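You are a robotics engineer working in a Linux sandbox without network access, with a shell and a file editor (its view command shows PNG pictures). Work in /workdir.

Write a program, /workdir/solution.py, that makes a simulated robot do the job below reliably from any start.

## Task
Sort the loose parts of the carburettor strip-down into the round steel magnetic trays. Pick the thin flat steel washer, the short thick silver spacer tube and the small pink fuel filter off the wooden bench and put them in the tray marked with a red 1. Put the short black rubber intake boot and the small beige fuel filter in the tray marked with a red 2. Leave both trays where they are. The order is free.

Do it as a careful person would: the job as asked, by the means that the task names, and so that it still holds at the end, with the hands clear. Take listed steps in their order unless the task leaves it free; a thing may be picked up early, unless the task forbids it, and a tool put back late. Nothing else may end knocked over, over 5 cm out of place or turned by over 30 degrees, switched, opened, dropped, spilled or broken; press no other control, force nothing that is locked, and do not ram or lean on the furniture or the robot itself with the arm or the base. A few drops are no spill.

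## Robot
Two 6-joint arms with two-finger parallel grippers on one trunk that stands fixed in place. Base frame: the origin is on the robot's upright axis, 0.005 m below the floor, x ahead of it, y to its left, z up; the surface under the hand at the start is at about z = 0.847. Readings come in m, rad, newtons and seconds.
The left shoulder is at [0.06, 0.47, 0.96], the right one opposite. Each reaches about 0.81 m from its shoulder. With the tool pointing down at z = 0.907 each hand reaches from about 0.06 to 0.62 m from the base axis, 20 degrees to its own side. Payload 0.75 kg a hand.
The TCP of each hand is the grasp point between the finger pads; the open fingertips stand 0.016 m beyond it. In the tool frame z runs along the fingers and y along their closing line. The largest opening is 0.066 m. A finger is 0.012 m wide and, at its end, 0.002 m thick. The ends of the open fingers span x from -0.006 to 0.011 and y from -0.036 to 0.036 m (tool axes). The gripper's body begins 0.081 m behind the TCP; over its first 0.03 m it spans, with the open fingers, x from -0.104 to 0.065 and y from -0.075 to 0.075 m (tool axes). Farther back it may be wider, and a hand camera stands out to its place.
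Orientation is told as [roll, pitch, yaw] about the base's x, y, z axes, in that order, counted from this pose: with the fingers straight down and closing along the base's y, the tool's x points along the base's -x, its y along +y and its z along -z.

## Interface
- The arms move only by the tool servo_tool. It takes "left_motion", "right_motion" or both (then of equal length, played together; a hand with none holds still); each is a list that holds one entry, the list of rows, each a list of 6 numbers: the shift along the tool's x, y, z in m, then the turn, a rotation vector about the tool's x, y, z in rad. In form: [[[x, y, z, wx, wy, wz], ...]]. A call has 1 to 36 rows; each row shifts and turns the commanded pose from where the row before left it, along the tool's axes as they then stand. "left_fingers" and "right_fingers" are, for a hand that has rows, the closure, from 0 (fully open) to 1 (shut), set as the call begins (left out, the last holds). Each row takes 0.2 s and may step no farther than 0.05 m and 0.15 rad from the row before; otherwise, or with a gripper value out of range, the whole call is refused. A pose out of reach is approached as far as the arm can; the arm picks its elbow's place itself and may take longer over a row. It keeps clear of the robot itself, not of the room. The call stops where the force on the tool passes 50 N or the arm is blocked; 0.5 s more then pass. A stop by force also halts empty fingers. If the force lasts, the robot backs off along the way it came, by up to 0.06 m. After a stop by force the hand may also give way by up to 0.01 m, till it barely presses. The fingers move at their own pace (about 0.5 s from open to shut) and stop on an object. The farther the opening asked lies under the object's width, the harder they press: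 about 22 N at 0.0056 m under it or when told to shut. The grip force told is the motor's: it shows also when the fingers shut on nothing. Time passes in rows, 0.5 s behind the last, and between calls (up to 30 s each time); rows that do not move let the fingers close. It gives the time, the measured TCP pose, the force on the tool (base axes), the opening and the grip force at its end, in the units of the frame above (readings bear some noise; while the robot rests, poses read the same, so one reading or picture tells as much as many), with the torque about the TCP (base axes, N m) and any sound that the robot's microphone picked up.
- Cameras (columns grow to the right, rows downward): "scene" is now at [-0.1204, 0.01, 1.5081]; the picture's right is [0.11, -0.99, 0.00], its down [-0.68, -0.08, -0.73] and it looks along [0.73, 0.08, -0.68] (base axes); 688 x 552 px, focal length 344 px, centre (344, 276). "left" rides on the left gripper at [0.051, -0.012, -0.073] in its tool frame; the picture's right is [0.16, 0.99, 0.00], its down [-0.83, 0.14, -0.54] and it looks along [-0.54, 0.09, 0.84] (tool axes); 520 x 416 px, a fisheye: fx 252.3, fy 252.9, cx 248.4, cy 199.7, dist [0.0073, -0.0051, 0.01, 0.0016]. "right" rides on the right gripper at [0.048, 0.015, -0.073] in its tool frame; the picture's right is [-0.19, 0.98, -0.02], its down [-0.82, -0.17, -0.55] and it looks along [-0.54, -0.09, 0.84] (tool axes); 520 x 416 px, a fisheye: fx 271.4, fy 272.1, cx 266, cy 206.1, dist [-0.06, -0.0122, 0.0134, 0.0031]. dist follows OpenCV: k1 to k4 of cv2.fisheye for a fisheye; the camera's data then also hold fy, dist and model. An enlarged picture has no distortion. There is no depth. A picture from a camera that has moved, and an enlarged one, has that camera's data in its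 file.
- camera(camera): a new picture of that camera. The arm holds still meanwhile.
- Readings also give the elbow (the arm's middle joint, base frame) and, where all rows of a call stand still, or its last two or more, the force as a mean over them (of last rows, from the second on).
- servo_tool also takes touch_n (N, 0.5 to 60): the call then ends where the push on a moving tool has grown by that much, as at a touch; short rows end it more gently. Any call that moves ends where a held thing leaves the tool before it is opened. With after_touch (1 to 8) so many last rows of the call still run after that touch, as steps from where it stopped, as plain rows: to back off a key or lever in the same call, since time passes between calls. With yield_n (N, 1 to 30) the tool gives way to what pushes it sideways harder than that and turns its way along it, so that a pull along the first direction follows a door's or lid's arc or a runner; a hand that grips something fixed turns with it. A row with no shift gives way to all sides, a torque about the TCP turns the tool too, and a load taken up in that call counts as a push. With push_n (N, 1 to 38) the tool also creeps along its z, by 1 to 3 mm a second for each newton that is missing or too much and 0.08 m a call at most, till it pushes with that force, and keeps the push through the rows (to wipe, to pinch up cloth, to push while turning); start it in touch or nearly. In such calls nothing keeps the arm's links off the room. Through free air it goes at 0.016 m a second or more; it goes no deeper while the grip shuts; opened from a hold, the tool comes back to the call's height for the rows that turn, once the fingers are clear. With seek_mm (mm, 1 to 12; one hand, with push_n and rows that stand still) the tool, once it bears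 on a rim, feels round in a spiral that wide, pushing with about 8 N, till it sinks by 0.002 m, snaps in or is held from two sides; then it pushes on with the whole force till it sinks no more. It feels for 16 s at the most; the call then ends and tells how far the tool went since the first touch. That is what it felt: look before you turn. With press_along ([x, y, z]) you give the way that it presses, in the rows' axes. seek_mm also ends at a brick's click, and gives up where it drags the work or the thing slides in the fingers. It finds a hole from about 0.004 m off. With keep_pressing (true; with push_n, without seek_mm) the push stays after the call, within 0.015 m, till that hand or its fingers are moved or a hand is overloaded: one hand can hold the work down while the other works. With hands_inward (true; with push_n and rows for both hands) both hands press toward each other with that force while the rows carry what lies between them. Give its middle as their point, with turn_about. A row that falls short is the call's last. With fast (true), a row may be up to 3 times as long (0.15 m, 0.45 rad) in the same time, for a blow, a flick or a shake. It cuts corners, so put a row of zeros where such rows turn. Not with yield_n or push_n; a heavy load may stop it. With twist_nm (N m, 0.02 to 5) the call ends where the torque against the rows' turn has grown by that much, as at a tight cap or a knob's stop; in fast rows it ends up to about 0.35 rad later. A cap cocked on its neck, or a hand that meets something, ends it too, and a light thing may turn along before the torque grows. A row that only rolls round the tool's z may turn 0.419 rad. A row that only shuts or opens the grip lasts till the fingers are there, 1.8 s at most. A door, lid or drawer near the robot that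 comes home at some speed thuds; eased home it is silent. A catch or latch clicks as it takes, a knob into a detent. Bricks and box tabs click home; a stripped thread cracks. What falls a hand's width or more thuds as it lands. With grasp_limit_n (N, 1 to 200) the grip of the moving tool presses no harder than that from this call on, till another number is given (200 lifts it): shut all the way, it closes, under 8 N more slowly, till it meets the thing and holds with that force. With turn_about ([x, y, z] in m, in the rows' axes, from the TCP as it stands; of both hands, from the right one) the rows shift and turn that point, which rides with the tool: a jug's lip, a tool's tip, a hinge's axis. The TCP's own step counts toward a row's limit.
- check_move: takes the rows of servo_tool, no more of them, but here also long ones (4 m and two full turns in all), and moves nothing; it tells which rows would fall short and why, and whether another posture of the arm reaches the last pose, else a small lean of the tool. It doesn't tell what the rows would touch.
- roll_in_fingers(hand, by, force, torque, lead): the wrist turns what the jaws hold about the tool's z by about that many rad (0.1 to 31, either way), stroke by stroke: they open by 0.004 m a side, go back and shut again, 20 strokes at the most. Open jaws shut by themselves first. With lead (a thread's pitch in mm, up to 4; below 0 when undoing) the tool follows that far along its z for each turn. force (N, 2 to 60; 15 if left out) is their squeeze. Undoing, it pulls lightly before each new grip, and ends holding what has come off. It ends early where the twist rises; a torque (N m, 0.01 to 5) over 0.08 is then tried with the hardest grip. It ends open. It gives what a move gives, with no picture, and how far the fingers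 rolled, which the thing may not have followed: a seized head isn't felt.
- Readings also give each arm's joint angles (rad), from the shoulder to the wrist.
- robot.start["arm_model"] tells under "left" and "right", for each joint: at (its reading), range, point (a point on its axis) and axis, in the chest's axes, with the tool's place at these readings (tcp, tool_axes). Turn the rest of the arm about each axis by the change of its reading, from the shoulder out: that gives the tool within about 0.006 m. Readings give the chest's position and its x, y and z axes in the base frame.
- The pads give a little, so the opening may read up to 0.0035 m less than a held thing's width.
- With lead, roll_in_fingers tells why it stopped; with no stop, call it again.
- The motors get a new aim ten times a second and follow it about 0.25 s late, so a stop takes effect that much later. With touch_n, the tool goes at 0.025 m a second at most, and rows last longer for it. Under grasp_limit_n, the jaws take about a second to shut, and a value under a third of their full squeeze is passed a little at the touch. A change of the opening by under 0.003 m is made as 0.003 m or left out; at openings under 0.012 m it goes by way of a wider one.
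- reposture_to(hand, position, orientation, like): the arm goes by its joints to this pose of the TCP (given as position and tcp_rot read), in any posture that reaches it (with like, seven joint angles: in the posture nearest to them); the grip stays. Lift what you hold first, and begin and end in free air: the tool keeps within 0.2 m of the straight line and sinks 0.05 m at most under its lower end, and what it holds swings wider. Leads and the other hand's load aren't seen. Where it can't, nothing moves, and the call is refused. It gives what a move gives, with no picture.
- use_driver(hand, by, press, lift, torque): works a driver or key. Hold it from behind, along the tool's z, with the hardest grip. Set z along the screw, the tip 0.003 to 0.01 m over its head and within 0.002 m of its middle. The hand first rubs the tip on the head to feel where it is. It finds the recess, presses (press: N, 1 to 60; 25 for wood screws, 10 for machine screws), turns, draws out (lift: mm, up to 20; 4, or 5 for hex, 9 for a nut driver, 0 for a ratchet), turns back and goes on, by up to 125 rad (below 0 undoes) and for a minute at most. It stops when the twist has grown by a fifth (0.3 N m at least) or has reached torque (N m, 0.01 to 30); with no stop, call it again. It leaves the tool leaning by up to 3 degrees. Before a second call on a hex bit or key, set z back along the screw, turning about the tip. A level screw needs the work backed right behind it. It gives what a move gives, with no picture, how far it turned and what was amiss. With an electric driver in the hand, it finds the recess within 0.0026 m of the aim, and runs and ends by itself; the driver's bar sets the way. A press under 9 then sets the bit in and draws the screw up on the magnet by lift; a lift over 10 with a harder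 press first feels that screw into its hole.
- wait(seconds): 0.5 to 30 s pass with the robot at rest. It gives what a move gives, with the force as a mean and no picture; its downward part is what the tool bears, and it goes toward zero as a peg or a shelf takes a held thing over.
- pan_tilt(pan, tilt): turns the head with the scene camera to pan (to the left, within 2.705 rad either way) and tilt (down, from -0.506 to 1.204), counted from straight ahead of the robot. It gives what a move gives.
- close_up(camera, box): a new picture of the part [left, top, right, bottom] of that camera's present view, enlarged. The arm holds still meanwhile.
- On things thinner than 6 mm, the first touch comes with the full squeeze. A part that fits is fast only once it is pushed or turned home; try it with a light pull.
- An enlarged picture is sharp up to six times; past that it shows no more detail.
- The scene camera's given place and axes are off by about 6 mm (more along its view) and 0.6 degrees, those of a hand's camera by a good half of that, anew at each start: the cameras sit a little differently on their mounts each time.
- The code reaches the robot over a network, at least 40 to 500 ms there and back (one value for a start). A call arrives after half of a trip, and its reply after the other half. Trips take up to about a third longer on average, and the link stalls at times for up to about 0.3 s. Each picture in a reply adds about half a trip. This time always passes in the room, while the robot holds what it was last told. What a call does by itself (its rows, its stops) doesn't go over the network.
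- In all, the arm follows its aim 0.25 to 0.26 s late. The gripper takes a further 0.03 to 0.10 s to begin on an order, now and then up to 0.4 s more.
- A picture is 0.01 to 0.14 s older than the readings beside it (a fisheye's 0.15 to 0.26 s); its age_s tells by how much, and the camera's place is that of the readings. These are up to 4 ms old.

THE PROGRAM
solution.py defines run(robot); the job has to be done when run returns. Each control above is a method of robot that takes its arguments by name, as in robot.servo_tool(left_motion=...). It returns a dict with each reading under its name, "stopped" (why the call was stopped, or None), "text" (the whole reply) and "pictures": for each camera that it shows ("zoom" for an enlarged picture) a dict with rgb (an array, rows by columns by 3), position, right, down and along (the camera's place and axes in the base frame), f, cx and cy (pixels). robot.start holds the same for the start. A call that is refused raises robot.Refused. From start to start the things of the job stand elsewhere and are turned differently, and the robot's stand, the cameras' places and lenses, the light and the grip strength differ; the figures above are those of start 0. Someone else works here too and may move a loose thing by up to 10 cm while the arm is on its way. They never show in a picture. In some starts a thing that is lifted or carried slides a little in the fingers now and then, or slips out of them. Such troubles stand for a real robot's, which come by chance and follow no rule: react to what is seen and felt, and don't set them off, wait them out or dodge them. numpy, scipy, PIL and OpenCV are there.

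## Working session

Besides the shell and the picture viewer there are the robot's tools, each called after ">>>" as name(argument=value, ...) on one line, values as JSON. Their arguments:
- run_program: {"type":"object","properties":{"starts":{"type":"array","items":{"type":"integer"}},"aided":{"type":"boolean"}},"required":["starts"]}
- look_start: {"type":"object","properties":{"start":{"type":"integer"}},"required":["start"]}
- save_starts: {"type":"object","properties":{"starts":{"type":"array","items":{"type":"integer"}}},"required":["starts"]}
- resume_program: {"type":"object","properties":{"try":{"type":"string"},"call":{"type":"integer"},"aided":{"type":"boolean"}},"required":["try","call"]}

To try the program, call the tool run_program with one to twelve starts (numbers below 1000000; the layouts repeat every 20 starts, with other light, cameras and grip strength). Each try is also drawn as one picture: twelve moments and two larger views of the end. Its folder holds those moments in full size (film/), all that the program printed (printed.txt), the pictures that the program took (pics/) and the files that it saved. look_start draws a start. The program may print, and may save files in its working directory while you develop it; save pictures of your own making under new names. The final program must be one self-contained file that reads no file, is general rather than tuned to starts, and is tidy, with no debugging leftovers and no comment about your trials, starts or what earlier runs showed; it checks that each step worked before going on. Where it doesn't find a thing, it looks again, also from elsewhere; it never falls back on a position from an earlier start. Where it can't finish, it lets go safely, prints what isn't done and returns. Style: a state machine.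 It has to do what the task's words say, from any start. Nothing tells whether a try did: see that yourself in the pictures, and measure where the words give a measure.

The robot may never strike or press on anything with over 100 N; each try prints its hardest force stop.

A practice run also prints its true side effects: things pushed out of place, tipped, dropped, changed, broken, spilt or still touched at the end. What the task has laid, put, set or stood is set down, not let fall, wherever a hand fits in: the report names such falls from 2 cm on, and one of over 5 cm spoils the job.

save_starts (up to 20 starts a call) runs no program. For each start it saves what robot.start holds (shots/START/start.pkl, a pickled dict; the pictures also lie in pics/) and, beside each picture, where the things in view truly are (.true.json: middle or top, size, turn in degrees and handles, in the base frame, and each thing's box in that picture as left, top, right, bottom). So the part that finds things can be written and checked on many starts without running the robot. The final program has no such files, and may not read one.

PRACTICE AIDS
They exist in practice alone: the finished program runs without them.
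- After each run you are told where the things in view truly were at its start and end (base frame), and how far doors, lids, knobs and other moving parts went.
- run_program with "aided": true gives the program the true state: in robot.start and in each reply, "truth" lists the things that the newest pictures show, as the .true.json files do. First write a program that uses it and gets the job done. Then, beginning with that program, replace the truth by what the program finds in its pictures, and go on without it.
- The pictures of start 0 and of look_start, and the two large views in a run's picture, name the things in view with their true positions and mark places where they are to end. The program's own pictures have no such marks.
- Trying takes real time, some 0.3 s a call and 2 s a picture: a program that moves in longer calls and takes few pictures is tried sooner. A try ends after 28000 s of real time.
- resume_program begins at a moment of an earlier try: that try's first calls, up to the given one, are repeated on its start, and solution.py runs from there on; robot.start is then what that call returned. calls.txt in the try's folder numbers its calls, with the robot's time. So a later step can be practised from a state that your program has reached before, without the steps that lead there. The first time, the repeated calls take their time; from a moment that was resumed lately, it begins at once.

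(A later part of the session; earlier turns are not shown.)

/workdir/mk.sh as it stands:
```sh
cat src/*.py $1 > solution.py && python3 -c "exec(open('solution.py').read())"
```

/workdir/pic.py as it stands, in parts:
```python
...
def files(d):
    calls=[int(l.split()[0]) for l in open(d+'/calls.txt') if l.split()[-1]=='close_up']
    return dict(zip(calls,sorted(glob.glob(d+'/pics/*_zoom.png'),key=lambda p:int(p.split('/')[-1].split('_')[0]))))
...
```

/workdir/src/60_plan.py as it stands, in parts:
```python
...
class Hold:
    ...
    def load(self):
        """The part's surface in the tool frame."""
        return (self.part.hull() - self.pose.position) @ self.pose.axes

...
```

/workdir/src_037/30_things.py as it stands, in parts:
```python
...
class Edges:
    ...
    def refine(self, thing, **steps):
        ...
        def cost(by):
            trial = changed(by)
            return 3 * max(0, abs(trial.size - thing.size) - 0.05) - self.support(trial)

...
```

```bash
cd /workdir && sed -i 's/trial = changed(by)/variant = changed(by)/; s/abs(trial.size - thing.size) - 0.05) - self.support(trial)/abs(variant.size - thing.size) - 0.05) - self.support(variant)/' src/30_things.py && sh mk.sh && grep -n "trial\|variant = " solution.py; awk 'length>120' solution.py | wc -l
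python3 - <<'E'
import ast,re,collections
src=open('/workdir/solution.py').read()
t=ast.parse(src)
names=collections.Counter(re.findall(r'[A-Za-z_]\w*',src))
for n in ast.walk(t):
    if isinstance(n,(ast.FunctionDef,ast.ClassDef)) and names[n.name]<2: print('unused def',n.name)
    if isinstance(n,ast.Name) and isinstance(n.ctx,ast.Store) and names[n.id]<2: print('unused',n.id,n.lineno)
    if isinstance(n,ast.Attribute) and isinstance(n.ctx,ast.Store) and names[n.attr]<2: print('unused attr',n.attr,n.lineno)
    if isinstance(n,ast.alias) and names[n.asname or n.name]<2: print('unused import',n.name)
E
md5sum solution.py
```

```text
506:            variant = changed(by)
0
unused def measure
unused def choose
unused def approach
unused def grasp
unused def carry
unused def release
unused def check
unused def recover
unused def finish
84f07126b1372ff1d06e6a1a809c502e  solution.py
```

>>> run_program(starts=[88,89,90,91,92,93])

```text
start 88: the program ran to its end; ended at 458 s after 332 calls; force stops 0; side effects: none; picture: runs/050_start88/film.png
truly, at the start (base frame, m): steel washer middle [0.41, 0.199, 0.957], turned -102.0 degrees; magnetic tray 1 top [0.398, 0.049, 0.968], turned -177.0 degrees; intake boot middle [0.36, -0.121, 0.976], turned 84.0 degrees; magnetic tray 2 top [0.6, -0.058, 0.968], turned -89.0 degrees; spacer middle [0.373, 0.271, 0.969], turned 75.0 degrees; fuel filter middle [0.606, 0.247, 0.968], turned 6.0 degrees; fuel filter middle [0.377, -0.224, 0.968], turned -118.0 degrees; magnetic tray middle [0.398, 0.049, 0.976], turned -177.0 degrees; hardened old gasket middle [0.661, -0.403, 0.957]; measuring jug middle [0.707, -0.557, 1.031], turned -112.0 degrees; magnetic tray middle [0.6, -0.058, 0.974],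 turned -89.0 degrees
truly, at the end (base frame, m): steel washer middle [0.388, 0.063, 0.969], turned -121.0 degrees; magnetic tray 1 top [0.398, 0.049, 0.968], turned -176.0 degrees; intake boot middle [0.575, -0.046, 0.988], turned 73.0 degrees; spacer middle [0.409, 0.082, 0.981], turned 131.0 degrees; fuel filter middle [0.396, 0.032, 0.979], turned -51.0 degrees; fuel filter middle [0.611, -0.069, 0.979], turned -144.0 degrees; float bowl middle [0.627, 0.606, 0.974], turned -81.0 degrees; float bowl middle [0.615, 0.684, 0.974], turned -81.0 degrees; measuring jug middle [0.707, -0.557, 1.031], turned -112.0 degrees; choke lever middle [0.631, 0.737, 1.034], turned to -0.0 degrees (shut 0.0, open 72.0); top cover middle [0.727, 0.621, 1.065], turned -81.0 degrees; hardened old gasket middle [0.661, -0.403, 0.957]; float bowl middle [0.603, 0.762, 0.974], turned -81.0 degrees; carburettor bank middle [0.663, 0.732, 1.014], turned -81.0 degrees; throttle lever middle [0.683, 0.732, 1.063], turned to -0.0 degrees (shut 0.0, open 55.0)
truly, parts that move: choke lever turns from 0 (shut) to 72 (open) degrees: -0 at the start, -0 to -0 on the way, -0 at the end; throttle lever turns from 0 (shut) to 55 (open) degrees: -0 at the start, -0 to -0 on the way, -0 at the end; fourth drain screw turns from 0 (shut) to 360 (open) degrees: 0 at the start, 0 to 0 on the way, 0 at the end; third drain screw turns from 0 (shut) to 360 (open) degrees: 0 at the start, 0 to 0 on the way, 0 at the end

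start 89: the program ran to its end; ended at 453 s after 364 calls; force stops 0; side effects: none; picture: runs/050_start89/film.png
truly, at the start (base frame, m): steel washer middle [0.303, 0.151, 0.874], turned -4.0 degrees; magnetic tray 1 top [0.465, 0.07, 0.884], turned -85.0 degrees; intake boot middle [0.446, -0.067, 0.892], turned 28.0 degrees; magnetic tray 2 top [0.583, -0.046, 0.884], turned -85.0 degrees; spacer middle [0.483, 0.25, 0.885], turned -140.0 degrees; fuel filter middle [0.413, 0.294, 0.884], turned 112.0 degrees; fuel filter middle [0.431, -0.282, 0.884], turned 145.0 degrees; magnetic tray middle [0.465, 0.07, 0.891], turned -85.0 degrees; magnetic tray middle [0.583, -0.046, 0.889], turned -85.0 degrees; jet spanner middle [0.624, 0.224, 0.875], turned -20.0 degrees; hardened old gasket middle [0.622, -0.275, 0.874]
truly, at the end (base frame, m): steel washer middle [0.461, 0.082, 0.885], turned -22.0 degrees; magnetic tray 1 top [0.468, 0.073, 0.884], turned -84.0 degrees; intake boot middle [0.605, -0.061, 0.903], turned 6.0 degrees; magnetic tray 2 top [0.584, -0.045, 0.884], turned -85.0 degrees; spacer middle [0.49, 0.08, 0.896], turned 106.0 degrees; fuel filter middle [0.464, 0.051, 0.895], turned 135.0 degrees; fuel filter middle [0.58, -0.033, 0.895], turned -129.0 degrees; float bowl middle [0.564, 0.565, 0.89], turned -77.0 degrees; choke lever middle [0.558, 0.686, 0.945], turned to -0.0 degrees (shut 0.0, open 72.0); float bowl middle [0.547, 0.636, 0.89], turned -77.0 degrees; throttle lever middle [0.606, 0.684, 0.971], turned to -0.0 degrees (shut 0.0, open 55.0); carburettor bank middle [0.587, 0.683, 0.926], turned -77.0 degrees; float bowl middle [0.531, 0.707, 0.89], turned -77.0 degrees; top cover middle [0.621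, 0.728, 0.974], turned -77.0 degrees; measuring jug middle [0.699, -0.545, 0.941], turned -94.0 degrees; hardened old gasket middle [0.622, -0.275, 0.874]
truly, parts that move: choke lever turns from 0 (shut) to 72 (open) degrees: -0 at the start, -0 to -0 on the way, -0 at the end; throttle lever turns from 0 (shut) to 55 (open) degrees: -0 at the start, -0 to -0 on the way, -0 at the end; fourth drain screw turns from 0 (shut) to 360 (open) degrees: 0 at the start, 0 to 0 on the way, 0 at the end; third drain screw turns from 0 (shut) to 360 (open) degrees: 0 at the start, 0 to 0 on the way, 0 at the end

start 90: the program ran to its end; ended at 596 s after 370 calls; force stops 0; side effects: none; picture: runs/050_start90/film.png
truly, at the start (base frame, m): steel washer middle [0.506, 0.109, 0.87], turned 125.0 degrees; magnetic tray 1 top [0.333, -0.057, 0.88], turned -42.0 degrees; intake boot middle [0.276, -0.21, 0.888], turned -149.0 degrees; magnetic tray 2 top [0.466, -0.246, 0.88], turned -90.0 degrees; spacer middle [0.446, 0.155, 0.881], turned -174.0 degrees; fuel filter middle [0.456, 0.224, 0.88], turned -128.0 degrees; fuel filter middle [0.577, -0.245, 0.88], turned 141.0 degrees; float bowl middle [0.5, 0.686, 0.886], turned -80.0 degrees; magnetic tray middle [0.333, -0.057, 0.887], turned -42.0 degrees; choke lever middle [0.539, 0.592, 0.94], turned to -0.0 degrees (shut 0.0, open 72.0); float bowl middle [0.513, 0.614, 0.886], turned -80.0 degrees; top cover middle [0.591, 0.702, 0.969], turned -80.0 degrees; magnetic tray middle [0.466, -0.246, 0.885], turned -90.0 degrees; throttle lever middle [0.587, 0.588, 0.967], turned to -0.0 degrees (shut 0.0, open 55.0); top cover middle [0.604, 0.631, 0.969], turned -80.0 degrees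; carburettor bank middle [0.568, 0.588, 0.922], turned -80.0 degrees
truly, at the end (base frame, m): steel washer middle [0.326, -0.043, 0.881], turned -176.0 degrees; magnetic tray 1 top [0.333, -0.058, 0.88], turned -41.0 degrees; intake boot middle [0.472, -0.27, 0.899], turned -140.0 degrees; magnetic tray 2 top [0.466, -0.246, 0.88], turned -90.0 degrees; spacer middle [0.347, -0.058, 0.891], turned 102.0 degrees; fuel filter middle [0.315, -0.068, 0.891], turned 114.0 degrees; fuel filter middle [0.462, -0.232, 0.891], turned -160.0 degrees; choke lever middle [0.539, 0.592, 0.94], turned to -0.0 degrees (shut 0.0, open 72.0); float bowl middle [0.539, 0.472, 0.886], turned -80.0 degrees; float bowl middle [0.526, 0.543, 0.886], turned -80.0 degrees; throttle lever middle [0.587, 0.588, 0.967], turned to -0.0 degrees (shut 0.0, open 55.0); carburettor bank middle [0.568, 0.588, 0.922], turned -80.0 degrees; top cover middle [0.63, 0.488, 0.969], turned -80.0 degrees; top cover middle [0.617, 0.56, 0.969], turned -80.0 degrees; float bowl middle [0.513, 0.614, 0.886], turned -80.0 degrees; top cover middle [0.604, 0.631, 0.969], turned -80.0 degrees
truly, parts that move: choke lever turns from 0 (shut) to 72 (open) degrees: -0 at the start, -0 to -0 on the way, -0 at the end; throttle lever turns from 0 (shut) to 55 (open) degrees: -0 at the start, -0 to -0 on the way, -0 at the end; second drain screw turns from 0 (shut) to 360 (open) degrees: -0 at the start, -0 to -0 on the way, -0 at the end; fourth drain screw turns from 0 (shut) to 360 (open) degrees: 0 at the start, 0 to 0 on the way, 0 at the end; third drain screw turns from 0 (shut) to 360 (open) degrees: 0 at the start, 0 to 0 on the way, 0 at the end; caliper slider slides from 0 (shut) to 145 (open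) mm: 57.8 at the start, 57.8 to 57.8 on the way, 57.8 at the end

start 91: the program ran to its end; ended at 645 s after 460 calls; force stops 0; side effects: none; picture: runs/050_start91/film.png
truly, at the start (base frame, m): steel washer middle [0.548, 0.366, 0.969], turned -100.0 degrees; magnetic tray 1 top [0.381, 0.199, 0.98], turned 155.0 degrees; intake boot middle [0.353, 0.018, 0.988], turned 123.0 degrees; magnetic tray 2 top [0.617, 0.009, 0.98], turned -116.0 degrees; spacer middle [0.637, 0.394, 0.981], turned -64.0 degrees; fuel filter middle [0.589, 0.294, 0.98], turned 7.0 degrees; fuel filter middle [0.495, -0.178, 0.98], turned -48.0 degrees; magnetic tray middle [0.381, 0.199, 0.988], turned 155.0 degrees; measuring jug middle [0.654, -0.412, 1.04], turned -122.0 degrees; hardened old gasket middle [0.598, -0.255, 0.969]; magnetic tray middle [0.617, 0.009, 0.986], turned -116.0 degrees
truly, at the end (base frame, m): steel washer middle [0.369, 0.213, 0.981], turned -128.0 degrees; magnetic tray 1 top [0.381, 0.201, 0.98], turned 156.0 degrees; intake boot middle [0.598, 0.026, 1.001], turned 140.0 degrees; magnetic tray 2 top [0.618, 0.008, 0.98], turned -115.0 degrees; spacer middle [0.399, 0.213, 0.993], turned -57.0 degrees; fuel filter middle [0.369, 0.169, 0.992], turned -38.0 degrees; fuel filter middle [0.628, -0.008, 0.992], turned 42.0 degrees; magnetic tray middle [0.381, 0.201, 0.988], turned 156.0 degrees; measuring jug middle [0.654, -0.412, 1.04], turned -122.0 degrees; hardened old gasket middle [0.598, -0.255, 0.969]; jet spanner middle [0.688, 0.33, 0.97], turned 1.0 degrees
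truly, parts that move: fourth drain screw turns from 0 (shut) to 360 (open) degrees: 0 at the start, 0 to 0 on the way, 0 at the end; caliper slider slides from 0 (shut) to 162 (open) mm: 64.7 at the start, 64.7 to 64.7 on the way, 64.7 at the end

start 92: the program ran to its end; ended at 501 s after 449 calls; force stops 0; side effects: none; picture: runs/050_start92/film.png
truly, at the start (base frame, m): steel washer middle [0.583, 0.131, 0.928], turned 115.0 degrees; magnetic tray 1 top [0.46, 0.012, 0.939], turned -109.0 degrees; intake boot middle [0.546, -0.198, 0.947], turned 155.0 degrees; magnetic tray 2 top [0.69, -0.13, 0.939], turned -88.0 degrees; spacer middle [0.474, 0.203, 0.94], turned 168.0 degrees; fuel filter middle [0.723, 0.188, 0.939], turned -68.0 degrees; fuel filter middle [0.671, -0.271, 0.939], turned -16.0 degrees; magnetic tray middle [0.46, 0.012, 0.946], turned -109.0 degrees
truly, at the end (base frame, m): steel washer middle [0.447, 0.024, 0.94], turned 112.0 degrees; magnetic tray 1 top [0.459, 0.012, 0.939], turned -109.0 degrees; intake boot middle [0.686, -0.158, 0.959], turned 154.0 degrees; magnetic tray 2 top [0.69, -0.13, 0.939], turned -88.0 degrees; spacer middle [0.437, -0.012, 0.952], turned 132.0 degrees; fuel filter middle [0.475, 0.024, 0.95], turned -48.0 degrees; fuel filter middle [0.683, -0.118, 0.95], turned 29.0 degrees; float bowl middle [0.704, 0.523, 0.945], turned -80.0 degrees; float bowl middle [0.691, 0.6, 0.945], turned -80.0 degrees; choke lever middle [0.706, 0.653, 1.004], turned to -0.0 degrees (shut 0.0, open 72.0); float bowl middle [0.678, 0.677, 0.945], turned -80.0 degrees
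truly, parts that move: choke lever turns from 0 (shut) to 72 (open) degrees: -0 at the start, -0 to -0 on the way, -0 at the end; second drain screw turns from 0 (shut) to 360 (open) degrees: -0 at the start, -0 to -0 on the way, -0 at the end; fourth drain screw turns from 0 (shut) to 360 (open) degrees: 0 at the start, 0 to 0 on the way, 0 at the end; third drain screw turns from 0 (shut) to 360 (open) degrees: 0 at the start, 0 to 0 on the way, 0 at the end; caliper slider slides from 0 (shut) to 155 (open) mm: 62.1 at the start, 62.1 to 62.1 on the way, 62.1 at the end; first drain screw turns from 0 (shut) to 360 (open) degrees: 0 at the start, 0 to 0 on the way, 0 at the end

start 93: the program ran to its end; ended at 543 s after 392 calls; force stops 0; side effects: none; picture: runs/050_start93/film.png
truly, at the start (base frame, m): steel washer middle [0.197, 0.826, 0.944], turned -112.0 degrees; magnetic tray 1 top [0.329, 0.617, 0.956], turned -39.0 degrees; intake boot middle [0.523, 0.518, 0.964], turned -103.0 degrees; magnetic tray 2 top [0.549, 0.726, 0.956], turned -38.0 degrees; spacer middle [0.252, 0.802, 0.956], turned 160.0 degrees; fuel filter middle [0.251, 0.953, 0.955], turned -30.0 degrees; fuel filter middle [0.661, 0.656, 0.955], turned -84.0 degrees; magnetic tray middle [0.329, 0.617, 0.963], turned -39.0 degrees
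truly, at the end (base frame, m): steel washer middle [0.345, 0.622, 0.957], turned -151.0 degrees; magnetic tray 1 top [0.33, 0.614, 0.956], turned -39.0 degrees; intake boot middle [0.534, 0.735, 0.976], turned -103.0 degrees; magnetic tray 2 top [0.551, 0.726, 0.956], turned -38.0 degrees; spacer middle [0.311, 0.634, 0.968], turned -136.0 degrees; fuel filter middle [0.335, 0.599, 0.967], turned -166.0 degrees; fuel filter middle [0.573, 0.714, 0.967], turned -150.0 degrees; magnetic tray middle [0.33, 0.614, 0.963], turned -39.0 degrees; magnetic tray middle [0.551, 0.726, 0.961], turned -38.0 degrees
truly, parts that move: spray button slides from 0 (shut) to 3 (open) mm: -0 at the start, -0 to -0 on the way, -0 at the end; fourth drain screw turns from 0 (shut) to 360 (open) degrees: 0 at the start, 0 to 0 on the way, 0 at the end
```

```bash
cd /workdir && md5sum solution.py && ls runs | tail -14; for s in 88 89 90 91 92 93; do echo "== $s"; cat runs/050_start$s/printed.txt; ls runs/050_start$s/film | tail -3; done
```

```text
84f07126b1372ff1d06e6a1a809c502e  solution.py
048_start80
048_start81
049_start82
049_start83
049_start84
049_start85
049_start86
049_start87
050_start88
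050_start89
050_start90
050_start91
050_start92
050_start93
== 88
09_322s.png
10_398s.png
11_458s.png
== 89
09_322s.png
10_401s.png
11_453s.png
== 90
09_421s.png
10_573s.png
11_596s.png
== 91
09_515s.png
10_603s.png
11_645s.png
== 92
09_376s.png
10_486s.png
11_501s.png
== 93
09_450s.png
10_511s.png
11_543s.png
```

View /workdir/runs/050_start88/film.png

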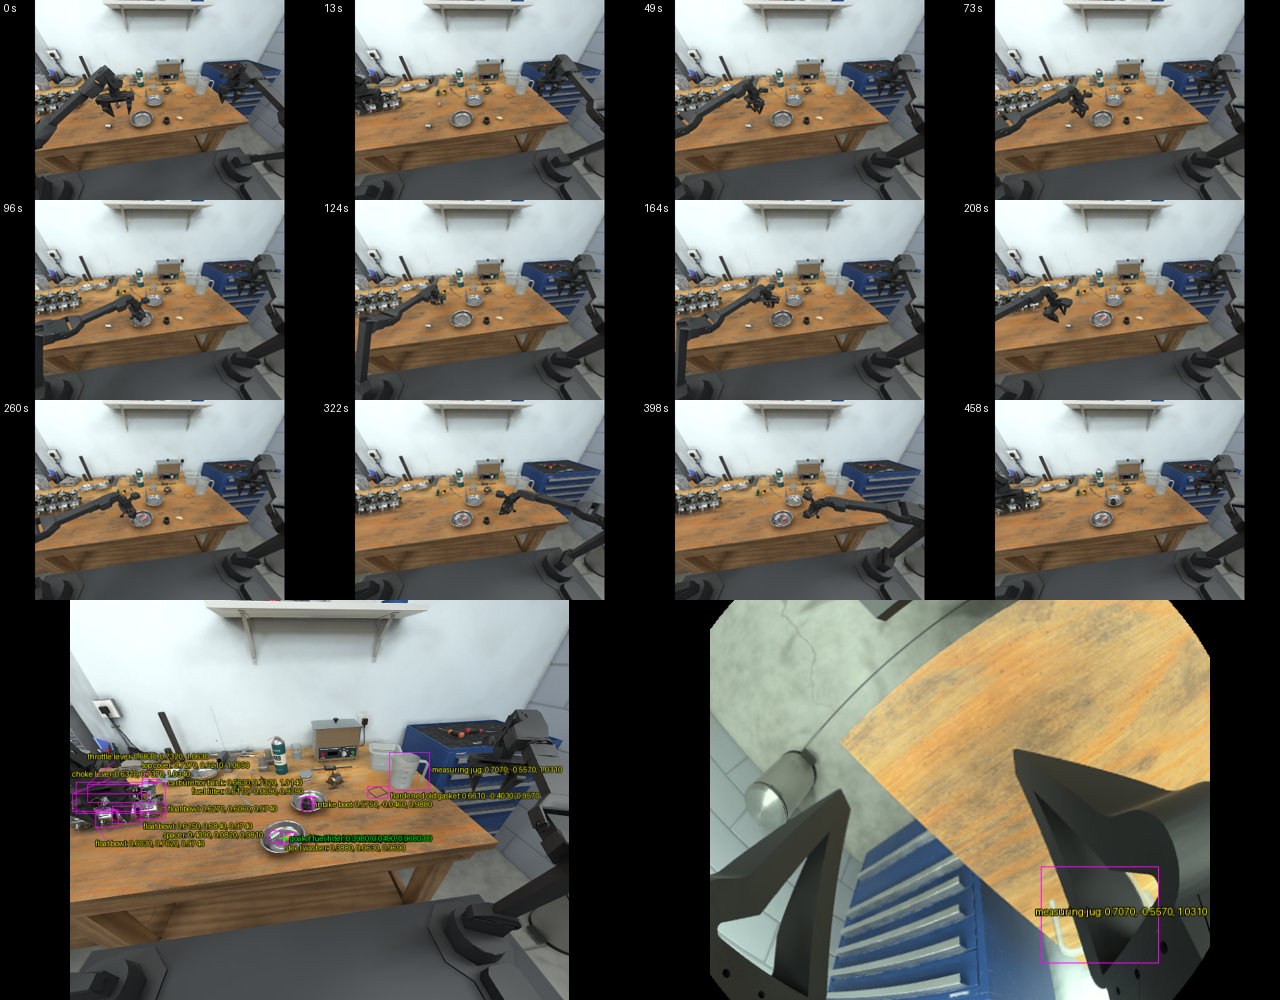

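>>> run_program(starts=[94,95,96,97,98,99])

```text
start 94: the program ran to its end; ended at 513 s after 394 calls; force stops 0; side effects: none; picture: runs/051_start94/film.png
truly, at the start (base frame, m): steel washer middle [0.514, 0.187, 0.836], turned -132.0 degrees; magnetic tray 1 top [0.392, 0.152, 0.846], turned 27.0 degrees; intake boot middle [0.548, -0.09, 0.853], turned 161.0 degrees; magnetic tray 2 top [0.567, 0.029, 0.846], turned -89.0 degrees; spacer middle [0.392, 0.39, 0.846], turned -168.0 degrees; fuel filter middle [0.621, 0.302, 0.845], turned 57.0 degrees; fuel filter middle [0.581, -0.166, 0.845], turned 167.0 degrees; magnetic tray middle [0.392, 0.152, 0.852], turned 27.0 degrees; magnetic tray middle [0.567, 0.029, 0.851], turned -89.0 degrees; jet spanner middle [0.566, 0.214, 0.837], turned -24.0 degrees
truly, at the end (base frame, m): steel washer middle [0.407, 0.139, 0.847], turned -157.0 degrees; magnetic tray 1 top [0.392, 0.152, 0.846], turned 28.0 degrees; intake boot middle [0.541, 0.033, 0.864], turned 168.0 degrees; magnetic tray 2 top [0.565, 0.027, 0.846], turned -87.0 degrees; spacer middle [0.407, 0.167, 0.857], turned 136.0 degrees; fuel filter middle [0.379, 0.144, 0.856], turned -58.0 degrees; fuel filter middle [0.579, 0.012, 0.856], turned -134.0 degrees; measuring jug middle [0.594, -0.392, 0.907], turned -86.0 degrees; float bowl middle [0.596, 0.617, 0.851], turned -82.0 degrees; top cover middle [0.684, 0.63, 0.932], turned -82.0 degrees; float bowl middle [0.586, 0.687, 0.851], turned -82.0 degrees; magnetic tray middle [0.392, 0.152, 0.852], turned 28.0 degrees; choke lever middle [0.6, 0.734, 0.904], turned to -0.0 degrees (shut 0.0, open 72.0)
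truly, parts that move: choke lever turns from 0 (shut) to 72 (open) degrees: -0 at the start, -0 to -0 on the way, -0 at the end; third drain screw turns from 0 (shut) to 360 (open) degrees: 0 at the start, 0 to 0 on the way, 0 at the end; throttle lever turns from 0 (shut) to 55 (open) degrees: -0 at the start, -0 to -0 on the way, -0 at the end; fourth drain screw turns from 0 (shut) to 360 (open) degrees: 0 at the start, 0 to 0 on the way, 0 at the end; caliper slider slides from 0 (shut) to 140 (open) mm: 56 at the start, 56 to 56 on the way, 56 at the end

start 95: the program ran to its end; ended at 495 s after 391 calls; force stops 0; side effects: none; picture: runs/051_start95/film.png
truly, at the start (base frame, m): steel washer middle [0.421, 0.188, 0.939], turned -105.0 degrees; magnetic tray 1 top [0.452, 0.041, 0.951], turned -18.0 degrees; intake boot middle [0.541, -0.215, 0.959], turned 25.0 degrees; magnetic tray 2 top [0.671, -0.06, 0.951], turned -84.0 degrees; spacer middle [0.442, 0.37, 0.951], turned 160.0 degrees; fuel filter middle [0.595, 0.263, 0.95], turned 103.0 degrees; fuel filter middle [0.661, -0.303, 0.95], turned 145.0 degrees; magnetic tray middle [0.452, 0.041, 0.958], turned -18.0 degrees
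truly, at the end (base frame, m): steel washer middle [0.443, 0.054, 0.952], turned -115.0 degrees; magnetic tray 1 top [0.452, 0.041, 0.951], turned -17.0 degrees; intake boot middle [0.646, -0.051, 0.971], turned 32.0 degrees; spacer middle [0.469, 0.056, 0.963], turned 132.0 degrees; fuel filter middle [0.439, 0.025, 0.962], turned 133.0 degrees; fuel filter middle [0.677, -0.076, 0.962], turned -149.0 degrees; float bowl middle [0.639, 0.599, 0.957], turned -76.0 degrees; float bowl middle [0.62, 0.675, 0.957], turned -76.0 degrees; choke lever middle [0.631, 0.729, 1.016], turned to -0.0 degrees (shut 0.0, open 72.0); float bowl middle [0.601, 0.751, 0.957], turned -76.0 degrees; top cover middle [0.736, 0.623, 1.047], turned -76.0 degrees; carburettor bank middle [0.663, 0.726, 0.996], turned -76.0 degrees; throttle lever middle [0.683, 0.728, 1.045], turned to -0.0 degrees (shut 0.0, open 55.0)
truly, parts that move: choke lever turns from 0 (shut) to 72 (open) degrees: -0 at the start, -0 to -0 on the way, -0 at the end; throttle lever turns from 0 (shut) to 55 (open) degrees: -0 at the start, -0 to -0 on the way, -0 at the end; third drain screw turns from 0 (shut) to 360 (open) degrees: 0 at the start, 0 to 0 on the way, 0 at the end; fourth drain screw turns from 0 (shut) to 360 (open) degrees: 0 at the start, 0 to 0 on the way, 0 at the end; caliper slider slides from 0 (shut) to 157 (open) mm: 62.7 at the start, 62.7 to 62.7 on the way, 62.7 at the end

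start 96: the program ran to its end; ended at 464 s after 360 calls; force stops 0; side effects: none; picture: runs/051_start96/film.png
truly, at the start (base frame, m): steel washer middle [0.43, -0.463, 0.967], turned -163.0 degrees; magnetic tray 1 top [0.384, -0.596, 0.978], turned -144.0 degrees; intake boot middle [0.155, -0.777, 0.986], turned 176.0 degrees; magnetic tray 2 top [0.422, -0.835, 0.978], turned -136.0 degrees; spacer middle [0.484, -0.52, 0.979], turned -98.0 degrees; fuel filter middle [0.66, -0.486, 0.978], turned -18.0 degrees; fuel filter middle [0.235, -0.908, 0.978], turned 175.0 degrees; magnetic tray middle [0.384, -0.596, 0.986], turned -144.0 degrees
truly, at the end (base frame, m): magnetic tray 1 top [0.384, -0.596, 0.978], turned -144.0 degrees; intake boot middle [0.434, -0.817, 0.998], turned -139.0 degrees; magnetic tray 2 top [0.422, -0.835, 0.978], turned -136.0 degrees; fuel filter middle [0.386, -0.584, 0.99], turned -8.0 degrees; fuel filter middle [0.407, -0.854, 0.99], turned 134.0 degrees; magnetic tray middle [0.384, -0.596, 0.986], turned -144.0 degrees
truly, parts that move: choke lever turns from 0 (shut) to 72 (open) degrees: -0 at the start, -0 to -0 on the way, -0 at the end; throttle lever turns from 0 (shut) to 55 (open) degrees: -0 at the start, -0 to -0 on the way, -0 at the end; caliper slider slides from 0 (shut) to 160 (open) mm: 63.8 at the start, 63.8 to 63.8 on the way, 63.8 at the end

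start 97: the program ran to its end; ended at 470 s after 408 calls; force stops 0; side effects: none; picture: runs/051_start97/film.png
truly, at the start (base frame, m): steel washer middle [0.552, 0.236, 0.869], turned 163.0 degrees; magnetic tray 1 top [0.41, -0.03, 0.879], turned 138.0 degrees; intake boot middle [0.532, -0.287, 0.886], turned 157.0 degrees; magnetic tray 2 top [0.696, -0.182, 0.879], turned -6.0 degrees; spacer middle [0.53, 0.107, 0.88], turned 115.0 degrees; fuel filter middle [0.598, 0.205, 0.879], turned 88.0 degrees; fuel filter middle [0.493, -0.186, 0.879], turned 88.0 degrees; magnetic tray middle [0.41, -0.03, 0.886], turned 138.0 degrees
truly, at the end (base frame, m): steel washer middle [0.399, -0.01, 0.88], turned 137.0 degrees; magnetic tray 1 top [0.41, -0.024, 0.879], turned 138.0 degrees; intake boot middle [0.691, -0.156, 0.897], turned 146.0 degrees; magnetic tray 2 top [0.698, -0.181, 0.879], turned -6.0 degrees; spacer middle [0.401, -0.037, 0.89], turned 141.0 degrees; fuel filter middle [0.433, -0.011, 0.889], turned 131.0 degrees; fuel filter middle [0.699, -0.198, 0.889], turned 10.0 degrees; choke lever middle [0.62, 0.613, 0.939], turned to -0.0 degrees (shut 0.0, open 72.0); float bowl middle [0.609, 0.564, 0.885], turned -77.0 degrees; float bowl middle [0.625, 0.494, 0.885], turned -77.0 degrees; float bowl middle [0.593, 0.634, 0.885], turned -77.0 degrees; throttle lever middle [0.667, 0.612, 0.965], turned to -0.0 degrees (shut 0.0, open 55.0); carburettor bank middle [0.649, 0.61, 0.92], turned -77.0 degrees; float bowl middle [0.577, 0.704, 0.885], turned -77.0 degrees; top cover middle [0.666, 0.725, 0.968], turned -77.0 degrees
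truly, parts that move: choke lever turns from 0 (shut) to 72 (open) degrees: -0 at the start, -0 to -0 on the way, -0 at the end; throttle lever turns from 0 (shut) to 55 (open) degrees: -0 at the start, -0 to -0 on the way, -0 at the end; third drain screw turns from 0 (shut) to 360 (open) degrees: 0 at the start, 0 to 0 on the way, 0 at the end; second drain screw turns from 0 (shut) to 360 (open) degrees: -0 at the start, -0 to -0 on the way, -0 at the end; first drain screw turns from 0 (shut) to 360 (open) degrees: 0 at the start, 0 to 0 on the way, 0 at the end; fourth drain screw turns from 0 (shut) to 360 (open) degrees: 0 at the start, 0 to 0 on the way, 0 at the end; caliper slider slides from 0 (shut) to 144 (open) mm: 57.5 at the start, 57.5 to 57.5 on the way, 57.5 at the end

start 98: the program ran to its end; ended at 507 s after 409 calls; force stops 0; side effects: none; picture: runs/051_start98/film.png
truly, at the start (base frame, m): steel washer middle [0.463, 0.282, 0.945], turned 59.0 degrees; magnetic tray 1 top [0.376, -0.023, 0.956], turned -160.0 degrees; intake boot middle [0.408, -0.285, 0.964], turned -157.0 degrees; magnetic tray 2 top [0.583, -0.101, 0.956], turned -87.0 degrees; spacer middle [0.546, 0.329, 0.957], turned 6.0 degrees; fuel filter middle [0.533, 0.18, 0.956], turned 99.0 degrees; fuel filter middle [0.556, -0.232, 0.956], turned 130.0 degrees; magnetic tray middle [0.376, -0.023, 0.964], turned -160.0 degrees; magnetic tray middle [0.583, -0.101, 0.961], turned -87.0 degrees; brass brush middle [0.638, 0.06, 0.955], turned -19.0 degrees; jet spanner middle [0.651, 0.163, 0.946], turned 8.0 degrees
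truly, at the end (base frame, m): steel washer middle [0.369, -0.006, 0.957], turned 7.0 degrees; magnetic tray 1 top [0.378, -0.02, 0.956], turned -160.0 degrees; intake boot middle [0.566, -0.084, 0.976], turned -149.0 degrees; magnetic tray 2 top [0.582, -0.102, 0.956], turned -87.0 degrees; spacer middle [0.393, -0.012, 0.968], turned -56.0 degrees; fuel filter middle [0.373, -0.032, 0.967], turned 139.0 degrees; fuel filter middle [0.587, -0.122, 0.967], turned -161.0 degrees; float bowl middle [0.586, 0.565, 0.962], turned -79.0 degrees; float bowl middle [0.571, 0.643, 0.962], turned -79.0 degrees; choke lever middle [0.585, 0.697, 1.022], turned to -0.0 degrees (shut 0.0, open 72.0); top cover middle [0.686, 0.584, 1.054], turned -79.0 degrees; float bowl middle [0.556, 0.721, 0.962], turned -79.0 degrees; carburettor bank middle [0.617, 0.692, 1.002], turned -79.0 degrees; throttle lever middle [0.637, 0.693, 1.051], turned to -0.0 degrees (shut 0.0, open 55.0); top cover middle [0.67, 0.662, 1.054], turned -79.0 degrees; measuring jug middle [0.697, -0.661, 1.026], turned -75.0 degrees
truly, parts that move: choke lever turns from 0 (shut) to 72 (open) degrees: -0 at the start, -0 to -0 on the way, -0 at the end; throttle lever turns from 0 (shut) to 55 (open) degrees: -0 at the start, -0 to -0 on the way, -0 at the end; fourth drain screw turns from 0 (shut) to 360 (open) degrees: 0 at the start, 0 to 0 on the way, 0 at the end; third drain screw turns from 0 (shut) to 360 (open) degrees: 0 at the start, 0 to 0 on the way, 0 at the end

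start 99: the program ran to its end; ended at 502 s after 398 calls; force stops 0; side effects: none; picture: runs/051_start99/film.png
truly, at the start (base frame, m): steel washer middle [0.471, 0.358, 0.842], turned 8.0 degrees; magnetic tray 1 top [0.459, 0.152, 0.852], turned -90.0 degrees; intake boot middle [0.413, 0.003, 0.859], turned 103.0 degrees; magnetic tray 2 top [0.566, -0.026, 0.852], turned -145.0 degrees; spacer middle [0.36, 0.38, 0.853], turned 106.0 degrees; fuel filter middle [0.402, 0.324, 0.852], turned -158.0 degrees; fuel filter middle [0.525, -0.167, 0.852], turned 8.0 degrees; magnetic tray middle [0.459, 0.152, 0.859], turned -90.0 degrees; magnetic tray middle [0.566, -0.026, 0.857], turned -145.0 degrees; jet spanner middle [0.579, 0.284, 0.843], turned 7.0 degrees
truly, at the end (base frame, m): steel washer middle [0.446, 0.164, 0.853], turned -16.0 degrees; magnetic tray 1 top [0.457, 0.151, 0.852], turned -89.0 degrees; intake boot middle [0.569, -0.043, 0.87], turned 108.0 degrees; magnetic tray 2 top [0.565, -0.028, 0.852], turned -144.0 degrees; spacer middle [0.429, 0.144, 0.863], turned 142.0 degrees; fuel filter middle [0.467, 0.154, 0.862], turned 113.0 degrees; fuel filter middle [0.547, -0.004, 0.862], turned 42.0 degrees; measuring jug middle [0.648, -0.461, 0.904], turned -167.0 degrees; float bowl middle [0.595, 0.615, 0.858], turned -82.0 degrees; jet spanner middle [0.579, 0.284, 0.843], turned 7.0 degrees; float bowl middle [0.586, 0.684, 0.858], turned -82.0 degrees; choke lever middle [0.601, 0.73, 0.91], turned to -0.0 degrees (shut 0.0, open 72.0); magnetic tray middle [0.457, 0.151, 0.859], turned -89.0 degrees; throttle lever middle [0.646, 0.725, 0.935], turned to -0.0 degrees (shut 0.0, open 55.0)
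truly, parts that move: choke lever turns from 0 (shut) to 72 (open) degrees: -0 at the start, -0 to -0 on the way, -0 at the end; throttle lever turns from 0 (shut) to 55 (open) degrees: -0 at the start, -0 to -0 on the way, -0 at the end; fourth drain screw turns from 0 (shut) to 360 (open) degrees: 0 at the start, 0 to 0 on the way, 0 at the end; third drain screw turns from 0 (shut) to 360 (open) degrees: 0 at the start, 0 to 0 on the way, 0 at the end; caliper slider slides from 0 (shut) to 139 (open) mm: 55.5 at the start, 55.5 to 55.5 on the way, 55.5 at the end
The washer slipped out of the fingers.
```

```bash
cd /workdir && md5sum solution.py && cat pic.py; for s in 94 95 96 97 98 99; do echo "== $s"; cat runs/051_start$s/printed.txt; done; grep -n close_up runs/051_start96/calls.txt | cut -c1-140 | tail -42; ls runs/051_start96/pics | tail -8
```

```text
84f07126b1372ff1d06e6a1a809c502e  solution.py
# pic.py RUNDIR call...  -> v/b.png with the close_ups of these calls
import cv2,numpy as np,sys,glob
def files(d):
    calls=[int(l.split()[0]) for l in open(d+'/calls.txt') if l.split()[-1]=='close_up']
    return dict(zip(calls,sorted(glob.glob(d+'/pics/*_zoom.png'),key=lambda p:int(p.split('/')[-1].split('_')[0]))))
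if __name__=='__main__':
    F=files('runs/'+sys.argv[1].replace('_','_start')); print(len(F),[F.get(int(k),'')[-12:] for k in sys.argv[2:]])
    ims=[cv2.resize(cv2.imread(F[int(k)]),(360,360)) for k in sys.argv[2:] if int(k) in F]
    n=min(4,len(ims)) if len(ims)!=6 else 3
    while len(ims)%n: ims.append(ims[0]*0)
    cv2.imwrite('v/b.png',np.vstack([np.hstack(ims[i:i+n]) for i in range(0,len(ims),n)]))
== 94
== 95
== 96
== 97
== 98
== 99
The washer slipped out of the fingers.
164:164 210.3 s close_up
166:166 215.3 s close_up
167:167 216.5 s close_up
170:170 225.7 s close_up
171:171 226.4 s close_up
195:195 254.4 s close_up
196:196 255.4 s close_up
216:216 282.9 s close_up
217:217 284.1 s close_up
219:219 289.7 s close_up
220:220 291.1 s close_up
226:226 297.8 s close_up
227:227 298.7 s close_up
257:257 331.4 s close_up
258:258 332.4 s close_up
282:282 363.0 s close_up
283:283 364.3 s close_up
285:285 368.1 s close_up
286:286 369.5 s close_up
290:290 374.1 s close_up
291:291 375.1 s close_up
317:317 405.2 s close_up
318:318 406.3 s close_up
333:333 426.0 s close_up
334:334 427.2 s close_up
338:338 437.2 s close_up
339:339 437.4 s close_up
340:340 437.6 s close_up
341:341 437.7 s close_up
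342:342 437.9 s close_up
343:343 438.1 s close_up
344:344 438.2 s close_up
345:345 438.4 s close_up
346:346 438.6 s close_up
347:347 438.7 s close_up
348:348 438.9 s close_up
353:353 451.7 s close_up
354:354 451.9 s close_up
355:355 452.1 s close_up
356:356 452.2 s close_up
357:357 452.4 s close_up
358:358 452.6 s close_up
392_zoom.json
392_zoom.png
393_zoom.json
393_zoom.png
394_zoom.json
394_zoom.png
395_zoom.json
395_zoom.png
```

View /workdir/runs/051_start96/film.png

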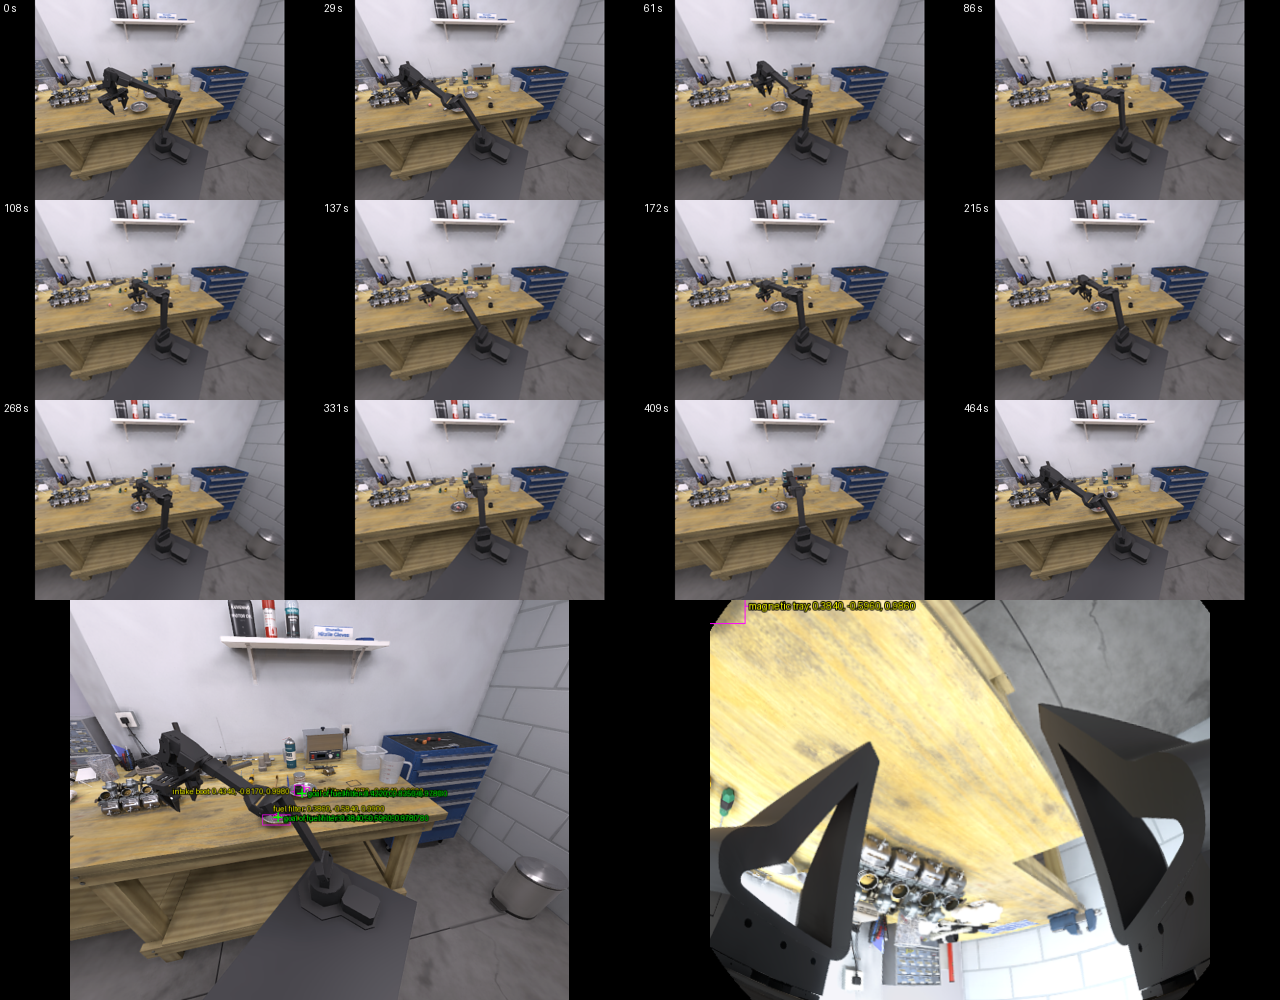

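```bash
cd /workdir && cat > sheet.py <<'E'
import cv2,numpy as np,json,glob
from pic import files
T={88:[(.398,.049,.968),(.6,-.058,.968)],89:[(.468,.073,.884),(.584,-.045,.884)],90:[(.333,-.058,.88),(.466,-.246,.88)],
91:[(.381,.201,.98),(.618,.008,.98)],92:[(.459,.012,.939),(.69,-.13,.939)],93:[(.33,.614,.956),(.551,.726,.956)],
94:[(.392,.152,.846),(.565,.027,.846)],95:[(.452,.041,.951),(.671,-.06,.951)],96:[(.384,-.596,.978),(.422,-.835,.978)],
97:[(.41,-.024,.879),(.698,-.181,.879)],98:[(.378,-.02,.956),(.582,-.102,.956)],99:[(.457,.151,.852),(.565,-.028,.852)]}
tiles=[]
for s,trays in T.items():
    d=glob.glob(f'runs/05[01]_start{s}')[0]; F=files(d)
    for k,t in enumerate(trays):
        best=None
        for c,p in F.items():
            j=json.load(open(p[:-4]+'.json')); r=np.array(t)-j['position']; n=np.linalg.norm(r)
            if n<0.33 and r@j['along']/n>0.975 and c-1 in F: best=(c,p)
        im=cv2.resize(cv2.imread(best[1]),(400,400))
        cv2.putText(im,f'{s} tray {k+1} call {best[0]}',(5,22),0,0.7,(255,0,0),2); tiles.append(im)
for n,o in (('a',0),('b',12)):
    cv2.imwrite(f'v/final_{n}.png',np.vstack([np.hstack(tiles[o+i:o+i+4]) for i in (0,4,8)]))
E
python3 sheet.py && ls -la v/final_*
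```

```text
Traceback (most recent call last):
  File "/workdir/sheet.py", line 15, in <module>
    im=cv2.resize(cv2.imread(best[1]),(400,400))
                             ~~~~^^^
TypeError: 'NoneType' object is not subscriptable
```

```bash
cd /workdir && md5sum solution.py && python3 - <<'E'
import numpy as np,json,glob
from pic import files
src=open('sheet.py').read()
exec(src[src.index('T={'):src.index('tiles=[]')])
for s,trays in T.items():
    d=glob.glob(f'runs/05[01]_start{s}')[0]; F=files(d)
    ncalls=sum(l.split()[-1]=='close_up' for l in open(d+'/calls.txt'))
    out=[]
    for t in trays:
        c_=[]
        for c,p in F.items():
            j=json.load(open(p[:-4]+'.json')); r=np.array(t)-j['position']; n=np.linalg.norm(r)
            if n<0.4: c_.append((round(float(r@j['along']/n),3),round(float(n),2),c))
        out.append(sorted(c_)[-3:])
    print(s,ncalls,len(F),out)
E
```

```text
84f07126b1372ff1d06e6a1a809c502e  solution.py
88 64 64 [[(0.965, 0.18, 77), (0.984, 0.16, 58), (0.984, 0.16, 59)], [(0.973, 0.16, 249), (0.974, 0.34, 152), (0.974, 0.34, 153)]]
89 101 101 [[(0.982, 0.27, 291), (0.997, 0.16, 89), (0.997, 0.16, 90)], [(0.978, 0.28, 164), (0.979, 0.28, 227), (0.979, 0.28, 228)]]
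90 78 78 [[(0.981, 0.15, 155), (1.0, 0.15, 81), (1.0, 0.15, 82)], [(0.982, 0.37, 173), (0.983, 0.18, 299), (0.983, 0.18, 300)]]
91 106 106 [[(0.986, 0.19, 125), (1.0, 0.16, 102), (1.0, 0.16, 103)], [(0.972, 0.2, 431), (0.974, 0.19, 337), (0.977, 0.19, 336)]]
92 110 110 [[(0.987, 0.16, 263), (0.996, 0.16, 112), (0.996, 0.16, 113)], [(0.988, 0.26, 362), (0.996, 0.33, 356), (0.996, 0.33, 357)]]
93 100 100 [[(0.978, 0.14, 89), (0.987, 0.15, 342), (0.987, 0.15, 343)], [(0.948, 0.14, 196), (0.957, 0.16, 254), (0.957, 0.16, 255)]]
94 88 88 [[(0.985, 0.13, 74), (0.988, 0.15, 136), (0.988, 0.15, 137)], [(0.977, 0.19, 360), (0.985, 0.18, 333), (0.985, 0.18, 334)]]
95 89 89 [[(0.977, 0.17, 91), (0.993, 0.16, 72), (0.993, 0.16, 73)], [(0.983, 0.2, 372), (0.985, 0.2, 348), (0.985, 0.2, 349)]]
96 79 79 [[(0.963, 0.16, 142), (0.972, 0.15, 69), (0.973, 0.15, 70)], [(0.976, 0.15, 258), (0.98, 0.16, 317), (0.98, 0.16, 318)]]
97 111 111 [[(0.968, 0.18, 116), (0.992, 0.16, 94), (0.992, 0.16, 95)], [(0.982, 0.33, 317), (0.982, 0.33, 318), (0.982, 0.33, 319)]]
98 94 94 [[(0.974, 0.18, 118), (0.992, 0.17, 96), (0.992, 0.17, 97)], [(0.971, 0.33, 251), (0.976, 0.35, 191), (0.976, 0.35, 192)]]
99 113 113 [[(0.987, 0.19, 257), (0.997, 0.16, 237), (0.997, 0.16, 238)], [(0.968, 0.27, 323), (0.977, 0.15, 299), (0.977, 0.15, 300)]]
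```

```bash
cd /workdir && python3 - <<'E'
s=open('sheet.py').read()
s=s.replace("if n<0.33 and r@j['along']/n>0.975 and c-1 in F: best=(c,p)",
"""if n>0.26 or c-1 not in F or r@j['along']<=0: continue
            h,w=cv2.imread(p).shape[:2]
            u=(j['f']*(r@j['right'])/(r@j['along'])+j['cx'])/w; v=(j['f']*(r@j['down'])/(r@j['along'])+j['cy'])/h
            if abs(u-.5)<.25 and abs(v-.5)<.3: best=(c,p)""")
open('sheet.py','w').write(s)
E
python3 sheet.py && ls -la v/final_*
```

```text
-rw-r--r-- 1 agent agent 2745486 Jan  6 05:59 v/final_a.png
-rw-r--r-- 1 agent agent 2771463 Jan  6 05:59 v/final_b.png
```

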